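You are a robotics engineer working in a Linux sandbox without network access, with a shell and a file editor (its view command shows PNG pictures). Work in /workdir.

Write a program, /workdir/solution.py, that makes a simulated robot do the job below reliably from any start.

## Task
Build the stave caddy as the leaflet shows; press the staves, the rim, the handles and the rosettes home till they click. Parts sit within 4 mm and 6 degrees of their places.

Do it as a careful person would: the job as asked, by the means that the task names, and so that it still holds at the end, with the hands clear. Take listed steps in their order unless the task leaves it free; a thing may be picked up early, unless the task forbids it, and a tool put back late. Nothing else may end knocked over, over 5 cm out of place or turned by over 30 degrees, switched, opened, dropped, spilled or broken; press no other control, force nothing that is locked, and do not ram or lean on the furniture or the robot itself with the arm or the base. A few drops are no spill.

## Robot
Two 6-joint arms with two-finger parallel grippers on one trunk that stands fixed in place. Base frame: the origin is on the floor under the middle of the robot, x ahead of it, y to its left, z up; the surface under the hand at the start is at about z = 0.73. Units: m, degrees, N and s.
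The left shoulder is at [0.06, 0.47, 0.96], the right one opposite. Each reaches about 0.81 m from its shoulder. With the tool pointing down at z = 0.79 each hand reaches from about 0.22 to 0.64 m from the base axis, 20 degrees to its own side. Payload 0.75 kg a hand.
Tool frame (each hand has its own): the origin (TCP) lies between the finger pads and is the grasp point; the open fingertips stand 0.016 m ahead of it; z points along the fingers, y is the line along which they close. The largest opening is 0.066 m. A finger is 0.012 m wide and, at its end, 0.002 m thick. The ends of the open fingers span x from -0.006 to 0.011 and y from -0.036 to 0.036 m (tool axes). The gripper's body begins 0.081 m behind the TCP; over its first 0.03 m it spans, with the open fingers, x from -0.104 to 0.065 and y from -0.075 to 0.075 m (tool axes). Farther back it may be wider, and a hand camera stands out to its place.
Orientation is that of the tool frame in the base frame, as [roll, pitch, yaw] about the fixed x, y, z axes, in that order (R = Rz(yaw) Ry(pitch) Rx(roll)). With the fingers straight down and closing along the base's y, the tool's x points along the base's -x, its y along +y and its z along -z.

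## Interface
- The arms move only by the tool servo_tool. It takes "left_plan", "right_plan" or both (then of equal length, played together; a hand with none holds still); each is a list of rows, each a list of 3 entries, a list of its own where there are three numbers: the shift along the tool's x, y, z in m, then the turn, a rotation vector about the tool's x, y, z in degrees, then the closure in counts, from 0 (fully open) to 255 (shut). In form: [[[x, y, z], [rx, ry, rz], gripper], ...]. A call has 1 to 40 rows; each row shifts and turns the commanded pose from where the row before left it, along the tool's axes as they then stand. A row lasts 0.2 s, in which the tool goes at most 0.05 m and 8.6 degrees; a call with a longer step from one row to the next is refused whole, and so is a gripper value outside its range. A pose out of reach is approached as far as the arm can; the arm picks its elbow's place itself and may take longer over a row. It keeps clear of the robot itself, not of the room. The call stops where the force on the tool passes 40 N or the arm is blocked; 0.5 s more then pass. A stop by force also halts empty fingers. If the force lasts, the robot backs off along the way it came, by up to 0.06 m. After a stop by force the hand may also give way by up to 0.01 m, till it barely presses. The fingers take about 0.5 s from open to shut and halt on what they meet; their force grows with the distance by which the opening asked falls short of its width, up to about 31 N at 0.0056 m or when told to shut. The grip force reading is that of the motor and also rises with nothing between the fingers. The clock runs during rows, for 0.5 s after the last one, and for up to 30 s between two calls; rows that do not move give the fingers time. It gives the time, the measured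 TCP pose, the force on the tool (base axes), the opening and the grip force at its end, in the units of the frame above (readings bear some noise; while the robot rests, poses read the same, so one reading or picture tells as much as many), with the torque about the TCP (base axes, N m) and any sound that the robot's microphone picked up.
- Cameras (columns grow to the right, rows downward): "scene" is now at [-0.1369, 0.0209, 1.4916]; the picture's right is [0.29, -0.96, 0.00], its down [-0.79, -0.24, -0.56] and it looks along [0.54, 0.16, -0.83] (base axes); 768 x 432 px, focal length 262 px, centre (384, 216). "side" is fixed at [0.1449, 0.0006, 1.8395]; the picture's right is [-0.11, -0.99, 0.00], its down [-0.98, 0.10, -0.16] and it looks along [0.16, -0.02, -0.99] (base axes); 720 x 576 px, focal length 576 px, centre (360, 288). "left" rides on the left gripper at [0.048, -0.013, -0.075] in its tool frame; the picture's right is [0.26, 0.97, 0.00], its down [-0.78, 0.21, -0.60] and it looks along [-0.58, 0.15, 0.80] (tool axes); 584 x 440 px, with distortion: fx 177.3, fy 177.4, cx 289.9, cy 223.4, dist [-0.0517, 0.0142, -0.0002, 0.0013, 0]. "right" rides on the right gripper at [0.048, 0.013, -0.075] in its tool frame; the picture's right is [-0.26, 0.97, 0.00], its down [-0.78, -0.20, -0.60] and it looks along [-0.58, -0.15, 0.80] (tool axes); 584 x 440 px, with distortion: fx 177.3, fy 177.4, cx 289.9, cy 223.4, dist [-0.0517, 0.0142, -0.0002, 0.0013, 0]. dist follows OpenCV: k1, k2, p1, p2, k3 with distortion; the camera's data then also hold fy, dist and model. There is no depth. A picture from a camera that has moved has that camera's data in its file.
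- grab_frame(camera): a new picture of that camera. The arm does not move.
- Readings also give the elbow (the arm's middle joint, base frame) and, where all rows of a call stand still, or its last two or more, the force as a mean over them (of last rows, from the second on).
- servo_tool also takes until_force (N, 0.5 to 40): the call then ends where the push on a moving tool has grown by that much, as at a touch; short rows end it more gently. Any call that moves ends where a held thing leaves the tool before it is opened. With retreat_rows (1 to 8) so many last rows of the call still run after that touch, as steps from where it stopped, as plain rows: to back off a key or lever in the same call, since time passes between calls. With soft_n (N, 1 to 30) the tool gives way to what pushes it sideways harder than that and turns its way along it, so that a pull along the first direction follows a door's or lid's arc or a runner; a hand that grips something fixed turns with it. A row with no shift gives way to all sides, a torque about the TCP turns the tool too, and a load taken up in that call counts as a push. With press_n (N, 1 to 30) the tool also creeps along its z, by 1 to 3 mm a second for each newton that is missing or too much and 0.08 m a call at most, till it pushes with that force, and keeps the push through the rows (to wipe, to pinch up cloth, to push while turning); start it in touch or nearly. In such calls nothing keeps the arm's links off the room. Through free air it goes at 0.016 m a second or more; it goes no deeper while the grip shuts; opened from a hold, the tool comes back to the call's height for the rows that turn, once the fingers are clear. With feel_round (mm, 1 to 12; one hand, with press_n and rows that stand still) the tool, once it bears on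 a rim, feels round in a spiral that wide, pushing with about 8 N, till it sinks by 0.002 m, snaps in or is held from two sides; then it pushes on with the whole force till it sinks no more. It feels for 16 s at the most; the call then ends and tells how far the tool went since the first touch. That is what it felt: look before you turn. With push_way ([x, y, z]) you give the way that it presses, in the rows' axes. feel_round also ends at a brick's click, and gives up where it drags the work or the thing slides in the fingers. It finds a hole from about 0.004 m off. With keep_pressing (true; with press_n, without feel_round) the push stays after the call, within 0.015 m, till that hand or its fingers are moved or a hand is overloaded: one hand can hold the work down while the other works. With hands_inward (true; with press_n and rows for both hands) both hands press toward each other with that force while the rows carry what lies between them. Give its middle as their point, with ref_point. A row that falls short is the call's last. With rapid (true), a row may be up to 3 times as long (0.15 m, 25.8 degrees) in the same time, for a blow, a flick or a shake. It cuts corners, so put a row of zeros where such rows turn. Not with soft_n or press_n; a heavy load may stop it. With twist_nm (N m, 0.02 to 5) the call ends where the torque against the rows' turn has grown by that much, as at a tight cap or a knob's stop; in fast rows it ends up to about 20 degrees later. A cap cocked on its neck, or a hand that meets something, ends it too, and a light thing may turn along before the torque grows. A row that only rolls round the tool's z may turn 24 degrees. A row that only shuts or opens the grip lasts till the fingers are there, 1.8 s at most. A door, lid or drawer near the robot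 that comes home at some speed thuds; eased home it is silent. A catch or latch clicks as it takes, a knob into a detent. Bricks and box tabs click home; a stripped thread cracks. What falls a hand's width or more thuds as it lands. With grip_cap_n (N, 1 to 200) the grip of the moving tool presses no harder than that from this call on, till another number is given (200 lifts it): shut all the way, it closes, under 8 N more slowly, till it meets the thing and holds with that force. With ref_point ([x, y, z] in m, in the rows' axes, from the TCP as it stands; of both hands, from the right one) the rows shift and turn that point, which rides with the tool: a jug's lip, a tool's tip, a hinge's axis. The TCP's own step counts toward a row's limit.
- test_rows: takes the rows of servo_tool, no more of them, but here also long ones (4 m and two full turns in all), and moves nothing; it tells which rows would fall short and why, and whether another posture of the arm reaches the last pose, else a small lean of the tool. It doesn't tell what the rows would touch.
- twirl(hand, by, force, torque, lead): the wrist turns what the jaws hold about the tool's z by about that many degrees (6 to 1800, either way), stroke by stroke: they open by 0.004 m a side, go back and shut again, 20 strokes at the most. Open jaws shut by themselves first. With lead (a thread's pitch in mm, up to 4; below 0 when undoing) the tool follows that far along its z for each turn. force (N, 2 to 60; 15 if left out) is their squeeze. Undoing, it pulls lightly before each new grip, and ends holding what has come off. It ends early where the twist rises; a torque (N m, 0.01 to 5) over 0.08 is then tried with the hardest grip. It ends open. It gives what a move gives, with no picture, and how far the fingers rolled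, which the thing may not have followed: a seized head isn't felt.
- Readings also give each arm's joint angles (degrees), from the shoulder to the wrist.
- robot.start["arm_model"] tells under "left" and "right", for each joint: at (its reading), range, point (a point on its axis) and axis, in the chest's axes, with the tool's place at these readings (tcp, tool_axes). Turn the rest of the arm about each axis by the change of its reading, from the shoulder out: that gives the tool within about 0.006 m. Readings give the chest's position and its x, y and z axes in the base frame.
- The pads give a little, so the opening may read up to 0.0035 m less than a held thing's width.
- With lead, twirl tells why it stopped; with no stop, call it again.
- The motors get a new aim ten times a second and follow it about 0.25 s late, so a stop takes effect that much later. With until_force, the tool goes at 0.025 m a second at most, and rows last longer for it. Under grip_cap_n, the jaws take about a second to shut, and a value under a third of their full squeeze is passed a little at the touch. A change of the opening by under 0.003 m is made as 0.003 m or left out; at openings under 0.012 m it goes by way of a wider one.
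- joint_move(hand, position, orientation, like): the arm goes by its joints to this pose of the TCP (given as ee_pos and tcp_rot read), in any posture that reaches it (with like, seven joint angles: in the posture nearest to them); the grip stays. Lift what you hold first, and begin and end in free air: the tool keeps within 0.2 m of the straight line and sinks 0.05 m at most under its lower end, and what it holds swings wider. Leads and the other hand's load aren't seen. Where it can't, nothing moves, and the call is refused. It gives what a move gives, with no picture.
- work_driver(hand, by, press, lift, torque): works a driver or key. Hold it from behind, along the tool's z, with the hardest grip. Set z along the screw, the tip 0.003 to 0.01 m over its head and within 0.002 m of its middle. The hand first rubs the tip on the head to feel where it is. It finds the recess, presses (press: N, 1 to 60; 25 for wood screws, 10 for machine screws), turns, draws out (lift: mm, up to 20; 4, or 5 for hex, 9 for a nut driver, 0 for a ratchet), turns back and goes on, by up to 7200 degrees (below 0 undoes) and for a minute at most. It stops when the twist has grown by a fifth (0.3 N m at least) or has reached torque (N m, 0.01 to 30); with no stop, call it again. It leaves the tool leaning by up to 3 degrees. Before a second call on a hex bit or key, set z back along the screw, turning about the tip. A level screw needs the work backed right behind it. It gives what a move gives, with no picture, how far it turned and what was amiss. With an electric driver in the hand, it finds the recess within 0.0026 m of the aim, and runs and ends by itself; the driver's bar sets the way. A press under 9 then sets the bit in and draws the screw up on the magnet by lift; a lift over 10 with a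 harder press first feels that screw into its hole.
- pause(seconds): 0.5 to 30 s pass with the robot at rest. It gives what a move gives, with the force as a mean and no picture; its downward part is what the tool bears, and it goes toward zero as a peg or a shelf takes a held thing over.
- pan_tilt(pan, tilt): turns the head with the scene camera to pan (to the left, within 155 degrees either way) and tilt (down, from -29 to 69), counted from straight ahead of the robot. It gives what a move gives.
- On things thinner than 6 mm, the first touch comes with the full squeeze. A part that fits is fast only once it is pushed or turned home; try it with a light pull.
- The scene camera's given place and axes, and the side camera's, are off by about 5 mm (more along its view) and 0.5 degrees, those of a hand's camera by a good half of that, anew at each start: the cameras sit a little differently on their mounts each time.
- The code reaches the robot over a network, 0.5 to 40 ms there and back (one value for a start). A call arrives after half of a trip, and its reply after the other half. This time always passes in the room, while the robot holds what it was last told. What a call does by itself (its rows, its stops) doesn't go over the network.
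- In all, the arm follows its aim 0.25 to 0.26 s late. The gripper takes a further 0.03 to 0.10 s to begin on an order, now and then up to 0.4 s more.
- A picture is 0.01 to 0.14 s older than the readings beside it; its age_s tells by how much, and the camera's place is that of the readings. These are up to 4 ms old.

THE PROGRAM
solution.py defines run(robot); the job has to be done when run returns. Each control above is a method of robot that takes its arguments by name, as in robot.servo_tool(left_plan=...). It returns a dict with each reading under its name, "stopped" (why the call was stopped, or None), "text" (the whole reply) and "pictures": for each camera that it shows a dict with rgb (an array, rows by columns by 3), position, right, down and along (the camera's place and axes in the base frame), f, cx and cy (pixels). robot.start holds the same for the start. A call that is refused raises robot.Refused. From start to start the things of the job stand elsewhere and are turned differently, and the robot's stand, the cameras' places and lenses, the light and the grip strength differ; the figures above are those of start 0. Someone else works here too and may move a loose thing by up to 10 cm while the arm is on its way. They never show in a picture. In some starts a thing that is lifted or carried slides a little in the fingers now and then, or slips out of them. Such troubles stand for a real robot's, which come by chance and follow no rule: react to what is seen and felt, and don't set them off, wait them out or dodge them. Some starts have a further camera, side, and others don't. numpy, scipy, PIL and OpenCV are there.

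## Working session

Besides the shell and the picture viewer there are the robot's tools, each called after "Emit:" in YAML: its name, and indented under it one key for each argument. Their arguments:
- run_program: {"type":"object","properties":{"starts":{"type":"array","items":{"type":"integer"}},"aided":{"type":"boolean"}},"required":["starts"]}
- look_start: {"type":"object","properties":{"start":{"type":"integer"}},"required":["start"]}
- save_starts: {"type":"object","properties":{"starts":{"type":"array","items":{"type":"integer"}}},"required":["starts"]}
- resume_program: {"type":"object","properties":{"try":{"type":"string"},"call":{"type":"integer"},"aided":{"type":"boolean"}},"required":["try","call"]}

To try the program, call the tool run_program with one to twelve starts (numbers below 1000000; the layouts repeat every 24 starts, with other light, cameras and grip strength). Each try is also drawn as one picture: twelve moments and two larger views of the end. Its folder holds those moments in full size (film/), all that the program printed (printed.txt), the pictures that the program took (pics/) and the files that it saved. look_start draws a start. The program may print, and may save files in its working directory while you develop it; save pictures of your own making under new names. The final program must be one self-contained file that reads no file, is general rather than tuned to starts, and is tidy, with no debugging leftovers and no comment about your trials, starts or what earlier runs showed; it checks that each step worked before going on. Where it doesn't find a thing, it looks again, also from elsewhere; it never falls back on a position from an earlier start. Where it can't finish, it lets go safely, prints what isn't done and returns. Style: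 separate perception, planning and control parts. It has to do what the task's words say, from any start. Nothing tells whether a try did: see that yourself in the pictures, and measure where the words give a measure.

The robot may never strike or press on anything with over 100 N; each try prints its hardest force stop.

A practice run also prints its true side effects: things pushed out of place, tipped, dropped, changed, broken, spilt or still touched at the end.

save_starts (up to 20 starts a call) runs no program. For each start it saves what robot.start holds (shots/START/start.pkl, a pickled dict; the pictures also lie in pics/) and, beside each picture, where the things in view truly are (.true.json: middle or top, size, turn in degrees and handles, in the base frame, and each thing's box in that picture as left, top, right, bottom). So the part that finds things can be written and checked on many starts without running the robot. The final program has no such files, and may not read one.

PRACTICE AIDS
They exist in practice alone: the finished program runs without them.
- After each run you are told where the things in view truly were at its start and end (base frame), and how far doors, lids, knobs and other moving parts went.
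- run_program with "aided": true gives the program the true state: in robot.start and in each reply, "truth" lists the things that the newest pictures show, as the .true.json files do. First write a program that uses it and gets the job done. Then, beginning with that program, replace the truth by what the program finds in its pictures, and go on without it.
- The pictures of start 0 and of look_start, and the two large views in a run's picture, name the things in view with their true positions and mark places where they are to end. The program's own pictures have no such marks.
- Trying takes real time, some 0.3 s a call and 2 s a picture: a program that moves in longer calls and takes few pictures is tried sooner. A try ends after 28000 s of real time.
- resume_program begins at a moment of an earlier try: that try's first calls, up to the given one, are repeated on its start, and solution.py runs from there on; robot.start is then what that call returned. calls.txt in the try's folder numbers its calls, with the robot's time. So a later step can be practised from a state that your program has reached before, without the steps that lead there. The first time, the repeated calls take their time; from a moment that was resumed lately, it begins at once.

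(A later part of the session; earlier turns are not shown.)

View /workdir/v/a.png

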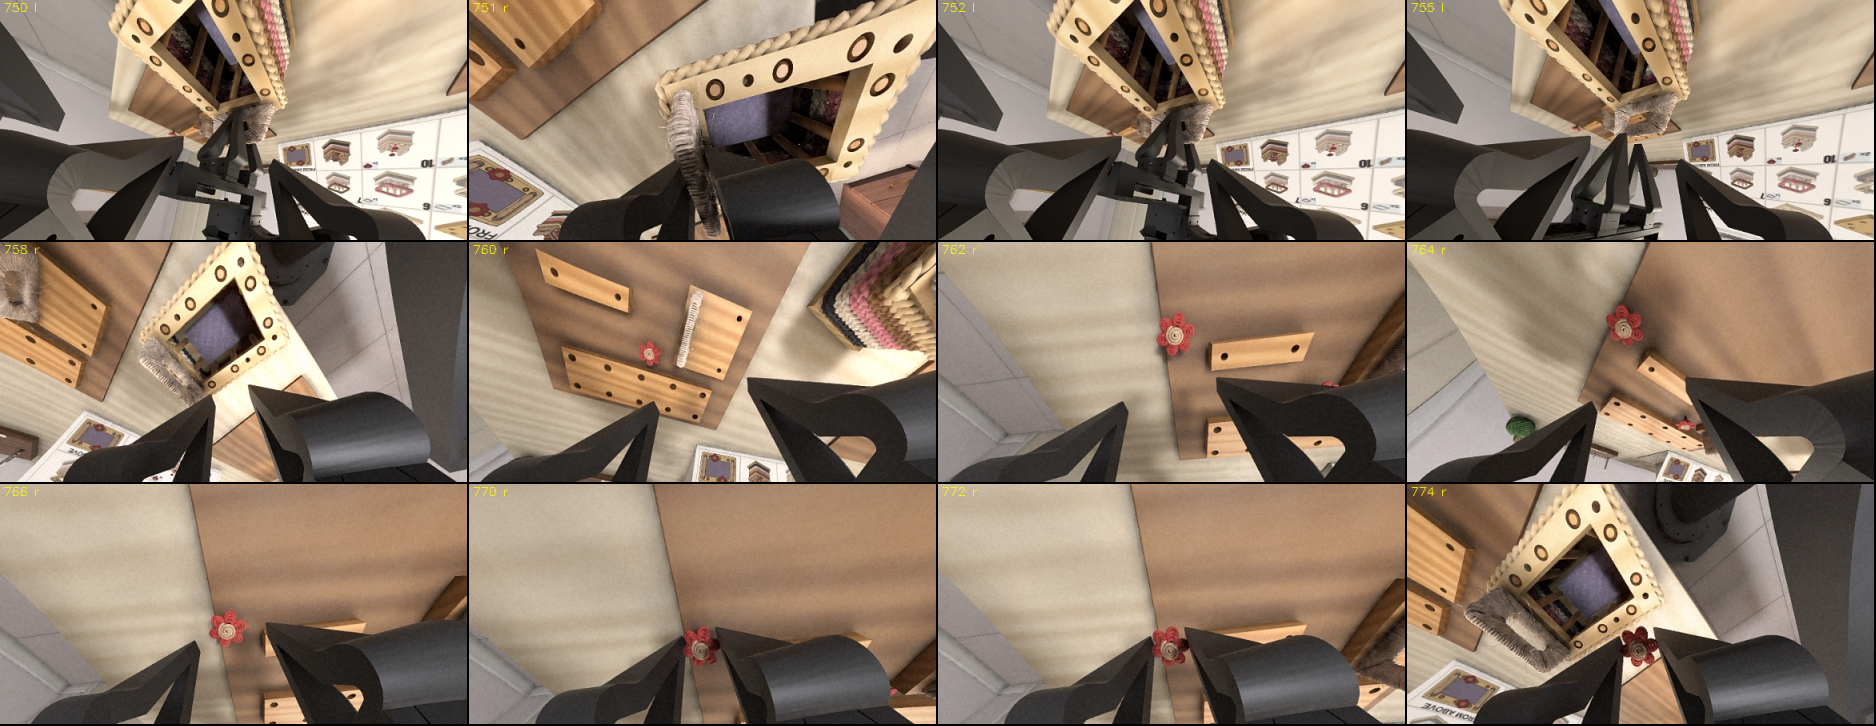

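```bash
cd /workdir/dev; ls; wc -l src/*; cat build.sh res.sh; cat src/00_head.py src/05_kit.py src/10_robot.py
```

```text
an2.py
an3.py
an4.py
an5.py
an6.py
an7.py
an8.py
an9.py
build.sh
cal1.pkl
cal1.py
cal2.py
cal3.pkl
cal3.py
cal4.py
ch_006_start0.pkl
ch_006_start3.pkl
ckname.py
devlog.py
e1.py
e10.py
e11.py
e12.py
e13.py
e14.py
e15.py
e2.py
e3.py
e4.py
e5.py
e6.py
e7.py
e8.py
e9.py
ed.py
fing.pkl
fing.py
fing2.py
geo.py
k1.py
lib.py
m1.py
m2.py
m3.py
m4.py
m5.py
m6.py
m7.py
mont.py
off.py
plot.py
q.py
res.sh
src
t1.py
t2.py
t3.py
t4.py
t5.py
t6.py
t7.py
t8.py
tb.py
views.py
vp.py
x2.py
x_base.py
  120 src/00_head.py
   44 src/05_kit.py
   80 src/10_robot.py
  179 src/20_view.py
  105 src/30_holes.py
   39 src/35_calib.py
  196 src/40_edges.py
   23 src/41_table.py
   92 src/42_staves.py
   66 src/43_pad.py
   96 src/44_bands.py
   22 src/46_rim.py
   21 src/48_caddy.py
  205 src/50_control.py
  192 src/60_plan.py
  205 src/70_job.py
  332 src/80_steps.py
   58 src/82_top.py
 2075 total
#!/bin/bash
# usage: build.sh [extra files...]  -> dev/lib.py (library) and solution.py (library + extras)
cd /workdir/dev
cat src/*.py > lib.py
cat lib.py "$@" > ../solution.py
#!/bin/bash
# usage: res.sh RUN CALL script -> builds a solution that resumes from that checkpoint
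cd /workdir/dev; echo "CK = '/workdir/runs/$1/ck_$2.pkl'" > ckname.py; ls /workdir/runs/$1/ck_$2.pkl >/dev/null && ./build.sh devlog.py ckname.py $3 && python -c "import lib"
"""Builds the stave caddy: pad, ten staves, four bands, rim, two handles and two rosettes.

Sections: geometry, kit and robot data, perception, control, planning, the job.
Lengths are in metres, angles in degrees, poses are 4 x 4 matrices in the base frame.
"""
import copy
import functools
import itertools

import cv2
import numpy as np
from scipy import ndimage
from scipy.optimize import least_squares
from scipy.spatial.transform import Rotation

MM = 0.001
UP = np.array([0.0, 0.0, 1.0])


def note(*words):
    pass


class Trouble(Exception):
    """A step has not worked out."""


# ======================================================================================
# Geometry
# ======================================================================================

def spin(axis, angle):
    """Rotation matrix about the x (0), y (1) or z (2) axis."""
    c, s = np.cos(np.radians(angle)), np.sin(np.radians(angle))
    i, j = (axis + 1) % 3, (axis + 2) % 3
    m = np.eye(3)
    m[i, i], m[i, j], m[j, i], m[j, j] = c, -s, s, c
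    return m


def from_rotvec(vector):
    return cv2.Rodrigues(np.radians(np.asarray(vector, float)))[0]


def to_rotvec(matrix):
    return Rotation.from_matrix(matrix).as_rotvec(degrees=True)


def turn_onto(a, b):
    """The shortest rotation that takes one direction to another."""
    axis = np.cross(a, b)
    return from_rotvec(unit(axis) * np.degrees(np.arctan2(np.linalg.norm(axis), np.dot(a, b))))


def pose(position=(0, 0, 0), rotation=np.eye(3)):
    m = np.eye(4)
    m[:3, :3], m[:3, 3] = rotation, position
    return m


def flat_pose(x, y, z, yaw):
    return pose((x, y, z), spin(2, yaw))


def inverse(m):
    return pose(-m[:3, :3].T @ m[:3, 3], m[:3, :3].T)


def apply(m, points):
    return np.asarray(points, float) @ m[:3, :3].T + m[:3, 3]


def shifted(m, shift):
    return pose(m[:3, 3] + shift, m[:3, :3])


def nudged(m, change):
    """The pose shifted (mm) along and turned about its own axes."""
    return m @ pose(np.asarray(change[:3]) * MM, from_rotvec(change[3:]))


def blend(a, b, share):
    turn = from_rotvec(share * to_rotvec(a[:3, :3].T @ b[:3, :3]))
    return pose(a[:3, 3] + share * (b[:3, 3] - a[:3, 3]), a[:3, :3] @ turn)


def gap(a, b):
    """Distance and angle between two poses."""
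    return np.linalg.norm(a[:3, 3] - b[:3, 3]), np.linalg.norm(to_rotvec(a[:3, :3].T @ b[:3, :3]))


def unit(v):
    v = np.asarray(v, float)
    return v / np.maximum(np.linalg.norm(v, axis=-1, keepdims=True), 1e-12)


def bearing(v):
    return np.degrees(np.arctan2(v[1], v[0]))


def heading(angle):
    return spin(2, angle)[:, 0]


def yaw_of(m):
    return bearing(m[:3, 0])


def tilt_of(m):
    return np.degrees(np.arccos(np.clip(m[2, 2], -1, 1)))


def wrap(angle, period=360.0):
    return (angle + period / 2) % period - period / 2


def hand_down(yaw, lean=0.0, lean_to=None):
    """Tool rotation with the camera facing along yaw and the fingers leaning towards lean_to."""
    across = heading((yaw if lean_to is None else lean_to) - 90)
    return from_rotvec(lean * across) @ spin(2, yaw) @ np.diag([-1.0, 1.0, -1.0])


# ======================================================================================
# The kit, as the leaflet shows it
# ======================================================================================

def rectangle(x, y, z=0.0):
    return np.array([(x, y, z), (-x, y, z), (-x, -y, z), (x, -y, z)], float) * MM


def cuboid(x, y, low, high, middle=(0, 0)):
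    return np.vstack([rectangle(x, y, low), rectangle(x, y, high)]) + np.array([*middle, 0]) * MM


def frame(x, y, inner_x, inner_y, height):
    """The corners of a frame's four bars."""
    return [bar for side in (-1, 1) for bar in (cuboid(x, (y - inner_y) / 2, 0, height, (0, side * (y + inner_y) / 2)),
                                                cuboid((x - inner_x) / 2, y, 0, height, (side * (x + inner_x) / 2, 0)))]


TABLE, TRAY = 0.730, 0.738
BASE_HALF, BASE_TOP = (68 * MM, 52 * MM), 0.748
STAVE_HOLES = np.vstack([rectangle(36, 38), rectangle(54, 18), rectangle(0, 38)[::2]])
HOLE_RADIUS, HOLE_DEPTH = 4.65 * MM, 12 * MM
PAD_HALF, PAD_THICKNESS, PAD_ROUNDING = (46 * MM, 29 * MM), 14 * MM, 2.5 * MM
PAD_BODY = cuboid(46, 29, 0, 13)
STAVE_LENGTH, STAVE_RADIUS, STAVE_END_RADIUS, STAVE_TAPER = 96 * MM, 4.5 * MM, 3 * MM, 3 * MM
STAVE_TOP = BASE_TOP - HOLE_DEPTH + STAVE_LENGTH
STAVE_BODY = cuboid(7, 7, -2, 96)
# The bands from the lowest up, each with its look: the logarithms of red / green, blue / green and green.
BANDS = {"black": (0.1, 0.0, 4.2), "cream": (0.06, -0.08, 5.4), "pink": (0.37, 0.0, 5.05), "brown": (0.31, -0.35, 4.95)}
BAND_HALF, BAND_CORNER, BAND_WALL, BAND_HEIGHT = (64 * MM, 48 * MM), 12 * MM, 7 * MM, 18 * MM
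BAND_BODY = frame(68, 52, 60, 44, 18)
HANDLE_HOLES = rectangle(54, 34)
ROSETTE_HOLES = rectangle(18, 38)[1::2]
RIM_HOLES = np.vstack([STAVE_HOLES, HANDLE_HOLES, ROSETTE_HOLES])
RIM_THICKNESS, RIM_WINDOW = 12 * MM, (44.5 * MM, 29.5 * MM)
RIM_BODY = [bar - RIM_THICKNESS * UP for bar in frame(68, 52, 44, 29, 12)]
ROSETTE_RADIUS, ROSETTE_FACE = 15 * MM, 18 * MM

# The right tray's fixed racks, in the frame of the stave rack.
RACK_PLACES = np.array([(x, y, 0) for x in (-22.5, 22.5) for y in (100, 50, 0, -50, -100)]) * MM
HANDLE_RACK, ROSETTE_RACK = flat_pose(-0.103, 0.082, 0, 0), flat_pose(-0.114, -0.0675, 0, 0)
RACK_HEIGHT = 20 * MM

# ======================================================================================
# Kinematics
# ======================================================================================

UPPER_ARM, FOREARM, HAND = np.array([0.06, 0.0, 0.3]), 0.3, 0.1995
FLANGE = np.array([[0.0, 0.0, 1.0], [0.0, 1.0, 0.0], [-1.0, 0.0, 0.0]])
JOINT_LOW = np.array([-150.0, -60.0, 30.0, -80.0, 8.0, -168.0])
JOINT_HIGH = np.array([150.0, 67.0, 160.0, 80.0, 120.0, 168.0])


class Chain:
    """One arm's links, with the offsets of its joints and the mount of its camera."""

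    def __init__(self, name):
        self.side = 1.0 if name == "right" else -1.0
        self.shoulder = np.array([0.06, -0.47 * self.side, 0.96])
        place = np.array([0.0483, 0.0128 * self.side, -0.0742])
        along = unit([-0.5768, -0.1528 * self.side, 0.8025])
        right = unit(np.cross(UP, along)) * -1.0
        self.nominal_mount = pose(place, np.column_stack([right, np.cross(along, right), along]))
        self.offsets = np.zeros(6)
        self.mount_error = np.zeros(6)

    def mount(self, error=None):
        """The camera's pose in the tool frame."""
        error = self.mount_error if error is None else error
        nominal = self.nominal_mount
        return pose(nominal[:3, 3] + error[:3] * MM, nominal[:3, :3] @ from_rotvec(error[3:]))

    def links(self, q):
        """Tool pose, and a point and the direction of each joint's axis."""
        s = self.side
        waist = spin(2, s * q[0])
        elbow = self.shoulder + waist @ spin(1, q[1]) @ UPPER_ARM
        fore = waist @ spin(1, q[1] + q[2] - 90)
        wrist = elbow + FOREARM * fore[:, 0]
        rolled = fore @ spin(0, s * q[3])
        hand = rolled @ spin(1, q[4]) @ spin(0, s * q[5])
        points = np.array([self.shoulder, self.shoulder, elbow, elbow, wrist, wrist])
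        axes = np.array([s * UP, waist[:, 1], waist[:, 1], s * fore[:, 0], rolled[:, 1], s * hand[:, 0]])
        return pose(wrist + HAND * hand[:, 0], hand @ FLANGE), points, axes

    def forward(self, q):
        return self.links(q)[0]

    def levers(self, q, point):
        """Speed of a point that rides with the tool, per radian of each joint (6 x 3)."""
        _, points, axes = self.links(q)
        return np.cross(axes, point - points)

    def solve(self, tool):
        """Joint angles for a tool pose, elbow up; a pose beyond the reach is drawn in towards the shoulder."""
        s = self.side
        w = tool[:3, 3] - HAND * tool[:3, 2] - self.shoulder
        upper = np.linalg.norm(UPPER_ARM)
        crank = np.degrees(np.arctan2(UPPER_ARM[0], UPPER_ARM[2]))
        span = np.clip(np.linalg.norm(w), 0.05, upper + FOREARM - 3 * MM)
        lift = np.degrees(np.arccos((upper ** 2 + span ** 2 - FOREARM ** 2) / (2 * upper * span)))
        bend = np.degrees(np.arccos((span ** 2 - upper ** 2 - FOREARM ** 2) / (2 * upper * FOREARM)))
        q1 = np.degrees(np.arctan2(np.hypot(w[0], w[1]), w[2])) - lift - crank
        q2 = bend + crank
        m = (spin(2, bearing(w)) @ spin(1, q1 + q2 - 90)).T @ tool[:3, :3] @ FLANGE.T
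        wrist = np.degrees([s * np.arctan2(m[1, 0], -m[2, 0]), np.arccos(np.clip(m[0, 0], -1, 1)),
                            s * np.arctan2(m[0, 1], m[0, 2])])
        return np.array([s * bearing(w), q1, q2, *wrist])

    def true_pose(self, q):
        """Where the tool truly is when the motors read q."""
        return self.forward(q + self.offsets)

    def joints_for(self, tool):
        """What the motors read when the tool truly is at this pose."""
        return self.solve(tool) - self.offsets

    def margin(self, tool):
        """Degrees between a pose and the nearest end of a joint's useful range."""
        q = self.joints_for(tool)
        return min((q - JOINT_LOW).min(), (JOINT_HIGH - q).min())
```

```bash
cd /workdir/dev; cat src/20_view.py src/30_holes.py src/35_calib.py
```

```text
# ======================================================================================
# Perception: pictures
# ======================================================================================

class View:
    """A picture with its lens and the pose of its camera."""

    def __init__(self, picture, camera=None, joints=None, width=None):
        self.rgb = np.asarray(picture["rgb"], np.float32)
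        self.focal = np.array([picture["f"], picture.get("fy", picture["f"])], float)
        self.centre = np.array([picture["cx"], picture["cy"]], float)
        self.dist = np.array(picture.get("dist", np.zeros(5)), float)
        if camera is None:
            axes = np.column_stack([picture["right"], picture["down"], picture["along"]])
            camera = pose(picture["position"], Rotation.from_matrix(axes).as_matrix())
        self.camera, self.joints, self.width = camera, joints, width
        self.free = np.ones(self.rgb.shape[:2], np.float32)
        self.cache = {}

    @property
    def eye(self):
        return self.camera[:3, 3]

    def project(self, points, camera=None):
        camera = self.camera if camera is None else camera
        p = (np.asarray(points) - camera[:3, 3]) @ camera[:3, :3]
        depth = np.maximum(p[..., 2], 1e-4)
        x, y = p[..., 0] / depth, p[..., 1] / depth
        k1, k2, p1, p2, _ = self.dist
        r2 = np.minimum(x * x + y * y, 6.0)
        k = 1 + k1 * r2 + k2 * r2 * r2
        u = x * k + 2 * p1 * x * y + p2 * (r2 + 2 * x * x)
        v = y * k + p1 * (r2 + 2 * y * y) + 2 * p2 * x * y
        return np.stack([u, v], -1) * self.focal + self.centre

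    def rays(self, pixels):
        matrix = np.array([[self.focal[0], 0, self.centre[0]], [0, self.focal[1], self.centre[1]], [0, 0, 1]])
        pixels = np.asarray(pixels, float)
        flat = cv2.undistortPoints(pixels.reshape(-1, 1, 2), matrix, self.dist)[:, 0]
        rays = unit(np.column_stack([flat, np.ones(len(flat))])) @ self.camera[:3, :3].T
        return rays.reshape(pixels.shape[:-1] + (3,))

    def on_level(self, pixels, z):
        """The points at height z that these pixels show."""
        rays = self.rays(pixels)
        return self.eye + rays * ((z - self.eye[2]) / np.minimum(rays[..., 2], -1e-3))[..., None]

    def read(self, pixels, image=None):
        """Values of the picture, or of another layer of it, between the pixels; zero outside."""
        pixels = np.asarray(pixels)
        count = pixels.size // 2
        flat = np.zeros((-(-count // 1024) * 1024, 2), np.float32)
        flat[:count] = np.clip(pixels.reshape(-1, 2), -1e4, 1e4)
        image = self.rgb if image is None else image
        values = cv2.remap(image, flat.reshape(-1, 1024, 2), None, cv2.INTER_LINEAR)
        return values.reshape((-1,) + image.shape[2:])[:count].reshape(pixels.shape[:-1] + image.shape[2:])

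    def shows(self, points):
        """Which points lie in the picture and clear of the fingers."""
        return self.read(self.project(points), self.free) > 0.99

    def hide(self, corners, camera=None):
        """Marks what a convex body with these corners hides."""
        pixels = np.clip(np.round(self.project(corners, camera)), -1e4, 1e4).astype(np.int32)
        cv2.fillConvexPoly(self.free, cv2.convexHull(pixels), 0)

    def shrunk(self, factor):
        """A coarser copy of the view, in which the grain of a near thing no longer shows."""
        view = copy.copy(self)
        view.rgb, view.free = (cv2.resize(layer, None, fx=1 / factor, fy=1 / factor, interpolation=cv2.INTER_AREA)
                               for layer in (self.rgb, self.free))
        view.focal, view.centre, view.cache = self.focal / factor, (self.centre + 0.5) / factor - 0.5, {}
        return view

    def behind(self, bodies):
        """A copy of the view in which these convex bodies hide what lies behind them."""
        view = copy.copy(self)
        view.free = self.free.copy()
        for corners in bodies:
            view.hide(corners)
        return view


def gauss_newton(residuals, start, rounds=6, step=1e-3):
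    """Least squares for small, well-scaled problems."""
    x = np.array(start, float)
    for _ in range(rounds):
        r = residuals(x)
        jacobian = np.column_stack([(residuals(x + step * e) - r) / step for e in np.eye(len(x))])
        change = np.linalg.lstsq(jacobian, -r, rcond=None)[0]
        x += change
        if np.abs(change).max() < 2e-3:
            break
    return x


def soften(errors, scale):
    """Errors in units of scale, with the large ones made to count little."""
    e = errors / scale
    return np.sign(e) * 2 * np.sqrt(np.log1p(e * e / 4))


# ======================================================================================
# Perception: the hand's own fingers
# ======================================================================================

# Outline edges of the finger on the tool's +y side, from its inner face (mm), the side on
# which the background lies, and the number of points to check on each.
FINGER_EDGES = [((9.36, 5.30, 9.38), (16.54, 20.48, -26.12), 1, 12),
                ((2.68, 0.08, 16.89), (-2.10, 0.08, 16.43), -1, 5),
                ((-5.12, 0.93, 7.83), (-23.49, 6.00, -43.57), -1, 14)]
FINGER_HULLS = [[(7.5, 0, 18), (7.5, 3, 18), (-6, 0, 18), (-6, 3, 18), (18, 23, -28), (18, 4, -28),
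                 (-30, 6, -58), (-30, 30, -58)],
                [(19, 4, -28), (19, 24, -28), (25, 6, -37), (25, 28, -37), (27, 6, -48), (27, 30, -48),
                 (-30, 6, -58), (-30, 45, -58), (25, 6, -68), (25, 45, -68)]]
MOUNT_SPREAD = np.array([3.0, 3.0, 3.0, 0.3, 0.3, 0.3])


def finger_outline(view, mount, shifts=np.zeros(3)):
    """Pixels on the outline of both fingers, and the normals that point to the background."""
    pixels, normals = [], []
    for side in (-1, 1):
        for a, b, outward, count in FINGER_EDGES:
            points = (np.linspace(a, b, count) * MM + [0, view.width / 2, 0]) * [1, side, 1]
            u = view.project(points - shifts[..., None, :], mount)
            t = unit(np.gradient(u, axis=-2))
            pixels.append(u)
            normals.append(t[..., ::-1] * [1, -1] * outward * side)
    return np.concatenate(pixels, -2), np.concatenate(normals, -2)


def mask_fingers(view, mount):
    """Marks what the fingers and the gripper's body hide."""
    for side, hull in itertools.product((-1, 1), FINGER_HULLS):
        view.hide((np.array(hull) * MM + [0, view.width / 2, 0]) * [1, side, 1], mount)
    view.free[345:] = 0
    view.free = cv2.erode(view.free, np.ones((3, 3), np.uint8))


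def sight_fingers(chain, views):
    """The mount error that the open fingers show, and their measured outline."""
    view = views[0]
    light = np.mean([v.rgb.max(2) for v in views], axis=0)
    shifts = np.array(list(itertools.product(range(-11, 12), repeat=3)), float)
    u, n = finger_outline(view, chain.nominal_mount, shifts * MM)
    outside = np.minimum(view.read(u + 1.5 * n, light), view.read(u + 5 * n, light))
    scores = np.clip(outside - view.read(u - 1.5 * n, light), -60, 90).sum(1)
    fits = []
    for _ in range(4):
        best = shifts[scores.argmax()]
        scores[np.linalg.norm(shifts - best, axis=1) < 4] = -np.inf
        error = np.r_[best, 0, 0, 0]
        for reach in (2.5, 1.5, 1.0):
            outline = trace_fingers(view, chain.mount(error), light, reach)
            error = gauss_newton(lambda e: np.r_[finger_errors(chain, outline, e), e / MOUNT_SPREAD], error, 3)
        close = np.abs(finger_errors(chain, outline, error)) < 1.5
        fits.append((outline[2][close].sum(), error, outline))
    return max(fits, key=lambda f: f[0])[1:]


def trace_fingers(view, mount, light, reach):
    """The dark-to-light edges next to the expected outline, and a weight for each."""
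    u, n = finger_outline(view, mount)
    steps = np.arange(-reach - 2, reach + 2.01, 0.25)
    profiles = view.read(u[:, None] + n[:, None] * steps[:, None], light)
    first = (profiles[:, 12:-4] - profiles[:, 4:-12]).argmax(1)
    windows = np.array([p[k:k + 17] for p, k in zip(profiles, first)])
    low, high = windows[:, :2].mean(1), windows[:, -2:].mean(1)
    share = np.clip((high[:, None] - windows) / np.maximum(high - low, 1)[:, None], 0, 1)
    edge = u + n * (steps[first] + 0.25 * (share.sum(1) - 0.5))[:, None]
    return view, edge, np.clip((high - low - 25) / 40, 0, 1)


def finger_errors(chain, outline, mount_error):
    view, edge, weight = outline
    u, n = finger_outline(view, chain.mount(mount_error))
    return soften(((edge - u) * n).sum(1), 0.25) * weight


# ======================================================================================
# Perception: drilled plates and the arms' calibration
# ======================================================================================

def dark_spots(view):
    """Column, row and area of each dark, oval spot on a light ground."""
    if "spots" in view.cache:
        return view.cache["spots"]
    grey = view.rgb.mean(2)
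    ground = cv2.morphologyEx(grey, cv2.MORPH_CLOSE, cv2.getStructuringElement(cv2.MORPH_ELLIPSE, (25, 25)))
    ratio = view.cache["ratio"] = grey / np.maximum(ground, 1)
    _, labels, boxes, _ = cv2.connectedComponentsWithStats(((ratio < 0.65) & (ground > 60)).astype(np.uint8))
    spots = []
    for label, (x, y, w, h, area) in enumerate(boxes):
        if not 5 < area < 500 or min(x, y, grey.shape[1] - x - w, grey.shape[0] - y - h) < 3:
            continue
        window = np.s_[y - 2:y + h + 2, x - 2:x + w + 2]
        near = cv2.dilate((labels[window] == label).astype(np.uint8), np.ones((3, 3)))
        m = cv2.moments(np.clip((0.85 - ratio[window]) / 0.4, 0, 1) * near)
        oval = 4 * np.pi * np.sqrt(max(m["mu20"] * m["mu02"] - m["mu11"] ** 2, 1e-9)) / m["m00"]
        if m["m00"] > 0.75 * oval and view.free[window][near > 0].min() > 0:
            spots.append((x - 2 + m["m10"] / m["m00"], y - 2 + m["m01"] / m["m00"], m["m00"]))
    view.cache["spots"] = np.array(spots).reshape(-1, 3)
    return view.cache["spots"]


def spots_on_level(view, z):
    """The dark spots as pixels, as points at height z, and their diameters there."""
    spots = dark_spots(view)
    if len(spots) == 0:
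        return np.zeros((0, 2)), np.zeros((0, 3)), np.zeros(0)
    points, across, down = (view.on_level(spots[:, :2] + d, z) for d in ((0, 0), (1, 0), (0, 1)))
    sizes = np.sqrt(4 / np.pi * spots[:, 2] * np.abs(np.cross(across - points, down - points)[:, 2]))
    near = np.linalg.norm(points - view.eye, axis=1) < 0.6
    return spots[near, :2], points[near], sizes[near]


class Sighting:
    """Holes of a plate in one picture, and the plate's pose that follows from them."""

    def __init__(self, view, holes, pixels, plate):
        self.view, self.holes, self.pixels = view, holes, pixels
        self.plate = nudged(plate, gauss_newton(lambda d: self.errors(nudged(plate, d)).ravel(), np.zeros(6)))
        self.from_camera = inverse(view.camera) @ self.plate
        self.miss = np.sqrt(np.mean(self.errors(self.plate) ** 2))

    def errors(self, plate, camera=None):
        return self.view.project(apply(plate, self.holes), camera) - self.pixels


def pattern_guesses(points, pattern, slack):
    """Placements of a flat pattern on points, the best first: which of its holes lie on which point."""
    p, m = points[:, 0] + 1j * points[:, 1], pattern[:, 0] + 1j * pattern[:, 1]
    i, j = np.nonzero(~np.eye(len(p), dtype=bool))
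    guesses = []
    for a, b in itertools.combinations(range(len(m)), 2):
        scale = (p[j] - p[i]) / (m[b] - m[a])
        fits = np.abs(np.abs(scale) - 1) < slack
        if abs(m[b] - m[a]) < 0.07 or not fits.any():
            continue
        placed = p[i[fits], None] + scale[fits, None] * (m - m[a])
        distances = np.abs(placed[..., None] - p)
        scores = np.clip(1 - (distances.min(2) / 0.012) ** 2, 0, 1).sum(1)
        for k in np.argsort(-scores)[:3]:
            origin = placed[k, 0] - scale[fits][k] * m[0]
            guesses.append((scores[k], origin, np.degrees(np.angle(scale[fits][k])), distances[k]))
    guesses.sort(key=lambda g: -g[0])
    return [g[1:] for g in guesses if g[0] > 4.5]


def sight_plates(view, z, least=8):
    """The plates at about height z that show their stave holes, by kind: "base" and "rim"."""
    pixels, points, diameters = spots_on_level(view, z)
    fitting = (diameters > 6.5 * MM) & (diameters < 14 * MM)
    pixels, points = pixels[fitting], points[fitting]
    plates = {}
    if len(points) < least:
        return plates
    for origin, yaw, distances in pattern_guesses(points, STAVE_HOLES, 0.25)[:60]:
        plate, limit = flat_pose(origin.real, origin.imag, z, yaw), 0.009
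        if any(np.linalg.norm((s.plate - plate)[:2, 3]) < 0.07 for s in plates.values()):
            continue
        for _ in range(3):
            found = distances.min(1) < limit
            if found.sum() < 5:
                break
            sighting = Sighting(view, STAVE_HOLES[found], pixels[distances.argmin(1)[found]], plate)
            plate, limit = sighting.plate, 1.5
            distances = np.linalg.norm(view.project(apply(plate, STAVE_HOLES))[:, None] - pixels, axis=2)
        else:
            if found.sum() >= least and sighting.miss < 0.35 and tilt_of(plate) < 15:
                small_holes = apply(plate, RIM_HOLES[10:])
                dark = view.read(view.project(small_holes), view.cache["ratio"])[view.shows(small_holes)] < 0.75
                plates.setdefault("rim" if dark.sum() > 0.6 * len(dark) else "base", sighting)
    return plates


def levelled(plate, z):
    return flat_pose(plate[0, 3], plate[1, 3], z, yaw_of(plate))


def turned_like(plate, other):
    """A plate looks the same after half a turn: of its two poses, the one nearer to the other."""
    return plate if abs(wrap(yaw_of(plate) - yaw_of(other))) < 90 else plate @ flat_pose(0, 0, 0, 180)


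OFFSET_SPREAD = np.array([1.0, 1.0, 1.5, 4.0, 4.0, 4.0])


def calibrate(records, outlines):
    """Sets the joint offsets and camera mounts that make the sighted plates lie flat and keep still.

    A record holds a chain, a plate's name, its height and a sighting; outlines are those of each
    chain's fingers. A plate that was moved between two sightings only loses that one tie.
    Returns by how much each sighting misses its height.
    """
    chains = list(outlines)
    heights = np.array([z for _, _, z, _ in records])
    names = [name for _, name, _, _ in records]
    ties = [(i, names.index(name, i + 1)) for i, name in enumerate(names) if name in names[i + 1:]]

    def plates(x):
        own = dict(zip(chains, x.reshape(-1, 12)))
        mounts = {chain: chain.mount(own[chain][6:]) for chain in chains}
        return np.array([chain.forward(s.view.joints + own[chain][:6]) @ mounts[chain] @ s.from_camera
                         for chain, _, _, s in records])

    def residuals(x, slack):
        p = plates(x)
        parts = [soften(p[:, 2, 3] - heights, 0.5 * MM * slack), soften(p[:, :2, 2].ravel(), 0.004 * slack)]
        for i, j in ties:
            turn = wrap(yaw_of(p[i]) - yaw_of(p[j]), 180)
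            parts.append(soften(np.r_[(p[i, :2, 3] - p[j, :2, 3]) / MM, 2 * turn], 0.5 * slack))
        for chain, own in zip(chains, x.reshape(-1, 12)):
            parts += [own[:6] / OFFSET_SPREAD, own[6:] / MOUNT_SPREAD, finger_errors(chain, outlines[chain], own[6:])]
        return np.concatenate(parts)

    x = np.concatenate([np.r_[chain.offsets, chain.mount_error] for chain in chains])
    for slack in (12, 4, 1):
        x = gauss_newton(lambda x: residuals(x, slack), x, rounds=3)
    for chain, own in zip(chains, x.reshape(-1, 12)):
        chain.offsets, chain.mount_error = own[:6], own[6:]
    return plates(x)
```

```bash
cd /workdir/dev; cat src/40_edges.py src/41_table.py src/42_staves.py
```

```text
# ======================================================================================
# Perception: outlines
# ======================================================================================

def edge_strength(view, points, tangents):
    """How clearly an edge runs through each point along its tangent (-1 to 1), and whether it shows."""
    if "edges" not in view.cache:
        fine = cv2.resize(np.log(view.rgb + 25), None, fx=2, fy=2, interpolation=cv2.INTER_CUBIC)
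        fine = cv2.GaussianBlur(fine, (0, 0), 0.9)
        gx, gy = cv2.Sobel(fine, cv2.CV_32F, 1, 0) / 4, cv2.Sobel(fine, cv2.CV_32F, 0, 1) / 4
        view.cache["edges"] = np.dstack([(gx * gx).mean(2), (gx * gy).mean(2), (gy * gy).mean(2)])
    pixels = view.project(points)
    tx, ty = np.moveaxis(unit(view.project(points + tangents * MM) - pixels), -1, 0)
    xx, xy, yy = np.moveaxis(view.read(2 * pixels + 0.5, view.cache["edges"]), -1, 0)
    along = np.sqrt(np.maximum(xx * tx * tx + 2 * xy * tx * ty + yy * ty * ty, 0))
    across = np.sqrt(np.maximum(xx + yy - along * along, 0))
    shown = view.read(pixels, view.free) > 0.99
    return shown * (across - along) / (across + 0.06), shown


def cord_edges(view, centres, tangents, radius, flat=None):
    """Edge strengths on both sides of a round cord, or of one drawn out by the vector flat."""
    side = unit(np.cross(tangents, centres - view.eye))
    offset = radius * side
    if flat is not None:
        offset = offset + np.sign((side * flat).sum(-1, keepdims=True)) * flat
    return edge_strength(view, np.stack([centres + offset, centres - offset]), tangents)


def rod_score(views, feet, tops, count=8):
    """How clearly the views show both sides of staves that run from these feet to these tops."""
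    shares = np.linspace(0, 1, count)[:, None]
    centres = feet[..., None, :] + shares * (tops - feet)[..., None, :]
    total, weight = 0.0, 0.0
    for view in views:
        strength, shown = cord_edges(view, centres, unit(tops - feet)[..., None, :], STAVE_RADIUS)
        sides = strength.sum(-1)
        total = total + 0.5 * sides.mean(0) + 0.5 * sides.min(0)
        weight = weight + shown.sum(-1).mean(0)
    return total / np.maximum(weight, 0.7 * count)


def standing_score(views, places, low, high):
    """rod_score for upright staves, between two heights."""
    flat = np.asarray(places)[..., :3] * [1, 1, 0]
    return rod_score(views, flat + low * UP, flat + high * UP)


def climb(score, start, steps, rounds=5):
    """Searches ever finer grids about the best parameters so far; returns them and their score."""
    best, steps = np.array(start, float), np.array(steps, float)
    reach = range(-2, 3) if len(best) <= 3 else range(-1, 2)
    grid = np.array(list(itertools.product(reach, repeat=len(best))))
    for _ in range(rounds):
        trials = best + grid * steps
        scores = score(trials)
        best, steps = trials[scores.argmax()], steps * (0.5 if len(best) <= 3 else 0.7)
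    return best, scores.max()


def laid_out(trials, points, shift=True):
    """A model's points (or, without shift, its directions) for each trial of x, y and yaw."""
    turned = (points[:, 0] + 1j * points[:, 1]) * np.exp(1j * np.radians(trials[:, 2:3]))
    if shift:
        turned = turned + trials[:, :1] + 1j * trials[:, 1:2]
    return np.stack([turned.real, turned.imag, np.broadcast_to(points[:, 2], turned.shape)], -1)


def trial_of(place):
    return np.array([place[0, 3], place[1, 3], yaw_of(place)])


class Chart:
    """A grid on a level plane, for looking at the table from straight above."""

    def __init__(self, middle, half, z, cell):
        self.cell = cell
        steps = np.arange(-round(half / cell), round(half / cell) + 1) * cell
        self.points = np.stack(np.broadcast_arrays(middle[0] + steps[None, :], middle[1] + steps[:, None], z), -1)

    def of(self, view, layer=None):
        return view.read(view.project(self.points), layer)

    def stencil(self, paint, half, yaw):
        """A small chart of a model, turned by yaw; paint gives its value at a model's x and y."""
        steps = np.arange(-round(half / self.cell), round(half / self.cell) + 1) * self.cell
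        local = (steps[None, :] + 1j * steps[:, None]) * np.exp(-1j * np.radians(yaw))
        return paint(local.real, local.imag).astype(np.float32)

    def matches(self, layer, paint, half, yaws, count, apart):
        """The best places (x, y, yaw, score) of a stencil on a layer, no two closer than apart."""
        layer = layer.astype(np.float32)
        maps = np.array([cv2.filter2D(layer, -1, self.stencil(paint, half, yaw), borderType=cv2.BORDER_CONSTANT)
                         for yaw in yaws])
        best, which, found = maps.max(0), maps.argmax(0), []
        for _ in range(count):
            cell = np.unravel_index(best.argmax(), best.shape)
            found.append((*self.points[cell][:2], yaws[which[cell]], best[cell]))
            best[np.linalg.norm(self.points - self.points[cell], axis=2) < apart] = -np.inf
        return found


def box_distance(x, y, half_x, half_y, radius=0.0):
    """Distance beyond the outline of a rectangle with rounded corners; negative inside."""
    dx, dy = np.abs(x) - half_x + radius, np.abs(y) - half_y + radius
    return np.hypot(np.maximum(dx, 0), np.maximum(dy, 0)) + np.minimum(np.maximum(dx, dy), 0) - radius


def trace(view, points, tangents, image, reach):
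    """The edges next to an outline: their pixels, normals and weights; NaN weighs what is hidden."""
    pixels = view.project(points)
    normals = unit(view.project(points + tangents * MM) - pixels)[:, ::-1] * [1, -1]
    steps = np.arange(-reach - 1.25, reach + 1.26, 0.25)
    profiles = view.read(pixels[:, None] + normals[:, None] * steps[:, None], image).reshape(len(points), len(steps), -1)
    slopes, steps = np.sqrt(np.mean((profiles[:, 8:] - profiles[:, :-8]) ** 2, axis=2)), steps[4:-4]
    peaks = (slopes[:, 1:-1] >= slopes[:, :-2]) & (slopes[:, 1:-1] >= slopes[:, 2:])
    ranks = peaks * slopes[:, 1:-1] * np.exp(-(steps[1:-1] / reach) ** 2)
    best, rows = ranks.argmax(1) + 1, np.arange(len(points))
    before, top, after = (slopes[rows, best + k] for k in (-1, 0, 1))
    offsets = steps[best] + 0.125 * np.clip((after - before) / np.maximum(2 * top - before - after, 1e-6), -1, 1)
    weights = (ranks.max(1) > 0) * np.clip((top - 5) / 15, 0, 1)
    shown = view.read(pixels, view.free) > 0.99
    return pixels + normals * offsets[:, None], normals, np.where(shown, weights, np.nan)


def fit_outline(views, outline, spread, start=None, layer=None, reaches=(3.0, 2.0, 1.5)):
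    """Fits a model to the edges in some views.

    outline(parameters, eye) gives the model's points and tangents; each parameter is expected
    within its spread of zero. Returns the parameters, and for each view and point how well an
    edge bears it out (0 to 1; NaN where it is hidden).
    """
    spread = np.array(spread, float)
    x = np.zeros(len(spread)) if start is None else start / spread
    images = [view.rgb if layer is None else layer(view) for view in views]

    def misses(x):
        return np.array([((view.project(outline(x * spread, view.eye)[0]) - edge) * normal).sum(1)
                         for view, (edge, normal, _) in zip(views, traces)])

    for reach in reaches:
        traces = [trace(view, *outline(x * spread, view.eye), image, reach) for view, image in zip(views, images)]
        weights = np.array([t[2] for t in traces])
        x = gauss_newton(lambda x: np.r_[(soften(misses(x), 0.15 * reach) * np.nan_to_num(weights)).ravel(),
                                         soften(x, 1.0)], x, 3)
    return x * spread, weights * (np.abs(misses(x)) < 0.8)


def support(marks):
    """The share of an outline's visible points that edges bear out; little if few are visible."""
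    return np.nansum(marks) / max(np.isfinite(marks).sum(), 0.3 * np.size(marks))


def circles(centres, radius, count=10):
    """Points and tangents of level circles."""
    angles = 2 * np.pi * np.arange(count) / count
    out = np.column_stack([np.cos(angles), np.sin(angles), np.zeros(count)])
    points = np.reshape(centres, (-1, 1, 3)) + radius * out
    return points.reshape(-1, 3), np.tile(np.cross(UP, out), (len(points), 1))


def box_sides(half_x, half_y, inset, count):
    """Points along a rectangle's four sides, short of its corners, and their outward normals."""
    points, normals = [], []
    for angle, (out, along) in zip((0, 90, 180, 270), itertools.cycle([(half_x, half_y), (half_y, half_x)])):
        points += [out * heading(angle) + s * heading(angle + 90) for s in np.linspace(inset - along, along - inset, count)]
        normals += [heading(angle)] * count
    return np.array(points), np.array(normals)


ANY_LEVEL = (10, 10, 10, 10)


def moved(place, change):
    """A level pose shifted along the base's x and y (mm), turned and, with a fourth number, raised."""
    shift = np.array([change[0], change[1], sum(change[3:])]) * MM
    return flat_pose(*place[:3, 3] + shift, yaw_of(place) + change[2])


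def fit_load(view, tool, load, outline, reaches=(3, 2, 1.5)):
    """The pose in the tool frame of a part that may have slid or swung in the fingers, and its support.

    outline(pose, eye) gives the part's points and tangents.
    """
    def moved_outline(change, eye):
        return outline(nudged(tool, change) @ load, eye)

    trials = np.array([(x, 0, z, 0, swing, 0) for x in range(-8, 9, 2) for z in range(-4, 11, 2) for swing in range(-16, 17, 2)])
    points, tangents = np.swapaxes([moved_outline(trial, view.eye) for trial in trials], 0, 1)
    starts = [np.zeros(6), trials[edge_strength(view, points, tangents)[0].mean(1).argmax()]]
    fits = [fit_outline([view], moved_outline, (3, 1, 3, 3, 5, 2), start, reaches=reaches) for start in starts]
    change, marks = max(fits, key=lambda fit: support(fit[1]))
    note("load", change, [support(f[1]) for f in fits])
    return nudged(np.eye(4), change) @ load, support(marks)


# ======================================================================================
# Perception: the table
# ======================================================================================

def mosaic(chart, views):
    """The middle colour of each cell of a chart over the views that show it; black if none does."""
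    layers = np.array([np.where(view.shows(chart.points)[..., None], chart.of(view), np.nan) for view in views])
    layers[0][np.isnan(layers).all(0)] = 0
    return np.nanmedian(layers, 0).astype(np.float32)


def sight_room(views, base):
    """Points of the table about the base, and how far each is from the nearest edge of anything else."""
    chart = Chart((0.42, base[1, 3]), 0.27, TABLE, 2 * MM)
    smooth = cv2.GaussianBlur(np.log(mosaic(chart, views) + 25), (0, 0), 1.0)
    slope = np.hypot(cv2.Sobel(smooth, cv2.CV_32F, 1, 0), cv2.Sobel(smooth, cv2.CV_32F, 0, 1)).max(2) / 8
    local = apply(inverse(base), chart.points)
    edges = (slope > 0.035) & (box_distance(local[..., 0], local[..., 1], *BASE_HALF) > 0.02)
    labels, _ = ndimage.label(edges, np.ones((3, 3)))
    edges &= np.bincount(labels.ravel())[labels] > 120
    return chart.points, ndimage.distance_transform_edt(~edges) * chart.cell


# ======================================================================================
# Perception: the parts
# ======================================================================================

RACKED = (TRAY + RACK_HEIGHT + 4 * MM, TRAY + STAVE_LENGTH - STAVE_TAPER)


def find_rack(views, middle):
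    """The pose of the stave rack, by its two rows of staves, and how clearly each stave shows."""
    chart = Chart(middle, 0.24, 0.0, 1.6 * MM)
    layer = np.concatenate([standing_score(views, rows, *RACKED) for rows in np.array_split(chart.points, 6)])
    layer = cv2.dilate(layer.astype(np.float32), np.ones((3, 3)))

    def paint(x, y):
        return (np.hypot(x[..., None] - RACK_PLACES[:, 0], y[..., None] - RACK_PLACES[:, 1]) < 1.6 * MM).any(-1)

    def score(trials):
        return standing_score(views, laid_out(trials, RACK_PLACES), *RACKED).mean(1)

    guesses = chart.matches(layer, paint, 0.11, np.arange(-45, 45.1, 1.5), 4, 0.006)
    best = max((climb(score, guess[:3], (MM, MM, 0.6), 4) for guess in guesses), key=lambda fit: fit[1])[0]
    rack = flat_pose(*best[:2], TRAY, best[2])
    return rack, standing_score(views, apply(rack, RACK_PLACES), *RACKED)


def stave_outline(eye, feet, tops, bare, with_foot=False):
    """Points and tangents of staves as seen from the eye: the sides, from the share bare of their
    length up, then the top face and, if wanted, the near half of the foot."""
    feet, tops = np.asarray(feet)[..., None, :], np.asarray(tops)[..., None, :]
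    axis = unit(tops - feet)
    side = unit(np.cross(axis, tops - eye))
    front = np.cross(axis, side)
    centres = feet + np.linspace(bare, 0.95, 6)[:, None] * (tops - feet)
    points = [centres + STAVE_RADIUS * side, centres - STAVE_RADIUS * side]
    tangents = [np.broadcast_to(axis, centres.shape)] * 2
    arcs = [(tops, STAVE_END_RADIUS, np.arange(0, 360, 36))]
    if with_foot:
        arcs.append((feet + STAVE_TAPER * axis, STAVE_RADIUS, np.linspace(-50, 50, 8)))
    for centre, radius, angles in arcs:
        cos, sin = np.cos(np.radians(angles))[:, None], np.sin(np.radians(angles))[:, None]
        points.append(centre + radius * (cos * front + sin * side))
        tangents.append(cos * side - sin * front)
    return np.concatenate(points, -2), np.concatenate(tangents, -2)


def fit_stave(view, ends, grid, spread, bare, with_foot=False):
    """The foot and the top of a stave whose ends(parameters) are nearly known, and the fit's support."""
    def outline(parameters, eye):
        return stave_outline(eye, *ends(parameters), bare, with_foot)

    trials = np.array(list(itertools.product(*grid)), float)
    scores = edge_strength(view, *outline(trials, view.eye))[0].mean(1) - 0.01 * (soften(trials / spread, 1) ** 2).sum(1)
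    parameters, marks = fit_outline([view], outline, spread, trials[scores.argmax()], reaches=(2.0, 1.5))
    return *ends(parameters), support(marks)


def sight_standing_stave(view, foot):
    """Foot, top and support of an upright stave near this foot."""
    def ends(shift):
        place = foot + shift @ np.eye(3)[:2] * MM
        return place, place + STAVE_LENGTH * UP

    return fit_stave(view, ends, [np.arange(-9, 9.1, 0.75)] * 2, (6, 6), 0.3)


def sight_loose_stave(view, foot):
    """Foot, top and support of a stave that stands in the hole with this foot, and may lean."""
    def ends(shift):
        lean = shift @ np.eye(3)[:2] * MM
        return foot + 0 * lean, foot + STAVE_LENGTH * unit(lean + STAVE_LENGTH * UP)

    return fit_stave(view, ends, [np.arange(-14, 14.1, 0.75)] * 2, (8, 8), 0.2)


def sight_held_stave(view, tool, stave):
    """The pose of the stave in the fingers, which may have swung in them or slid, and its support."""
    foot, top = apply(stave, [(0, 0, 0), STAVE_LENGTH * UP])
    across = tool[:3, 1]
    along = unit(np.cross(across, UP))

    def ends(p):
        upper = top + p[..., 2:] @ np.array([along, across, UP]) * MM
        lower = foot + p[..., :2] @ np.array([along, across]) * MM
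        return upper + STAVE_LENGTH * unit(lower - upper), upper

    view = copy.copy(view)
    view.free = np.ones_like(view.free)
    grid = [np.arange(-24, 24.1, 1), np.arange(-5, 5.1, 1), np.arange(-4, 4.1, 1), [0], np.arange(-14, 6.1, 2)]
    foot, top, backing = fit_stave(view, ends, grid, (6, 2, 1.5, 0.5, 1), 0.06, with_foot=True)
    return pose(foot, turn_onto(stave[:3, 2], top - foot) @ stave[:3, :3]), backing
```

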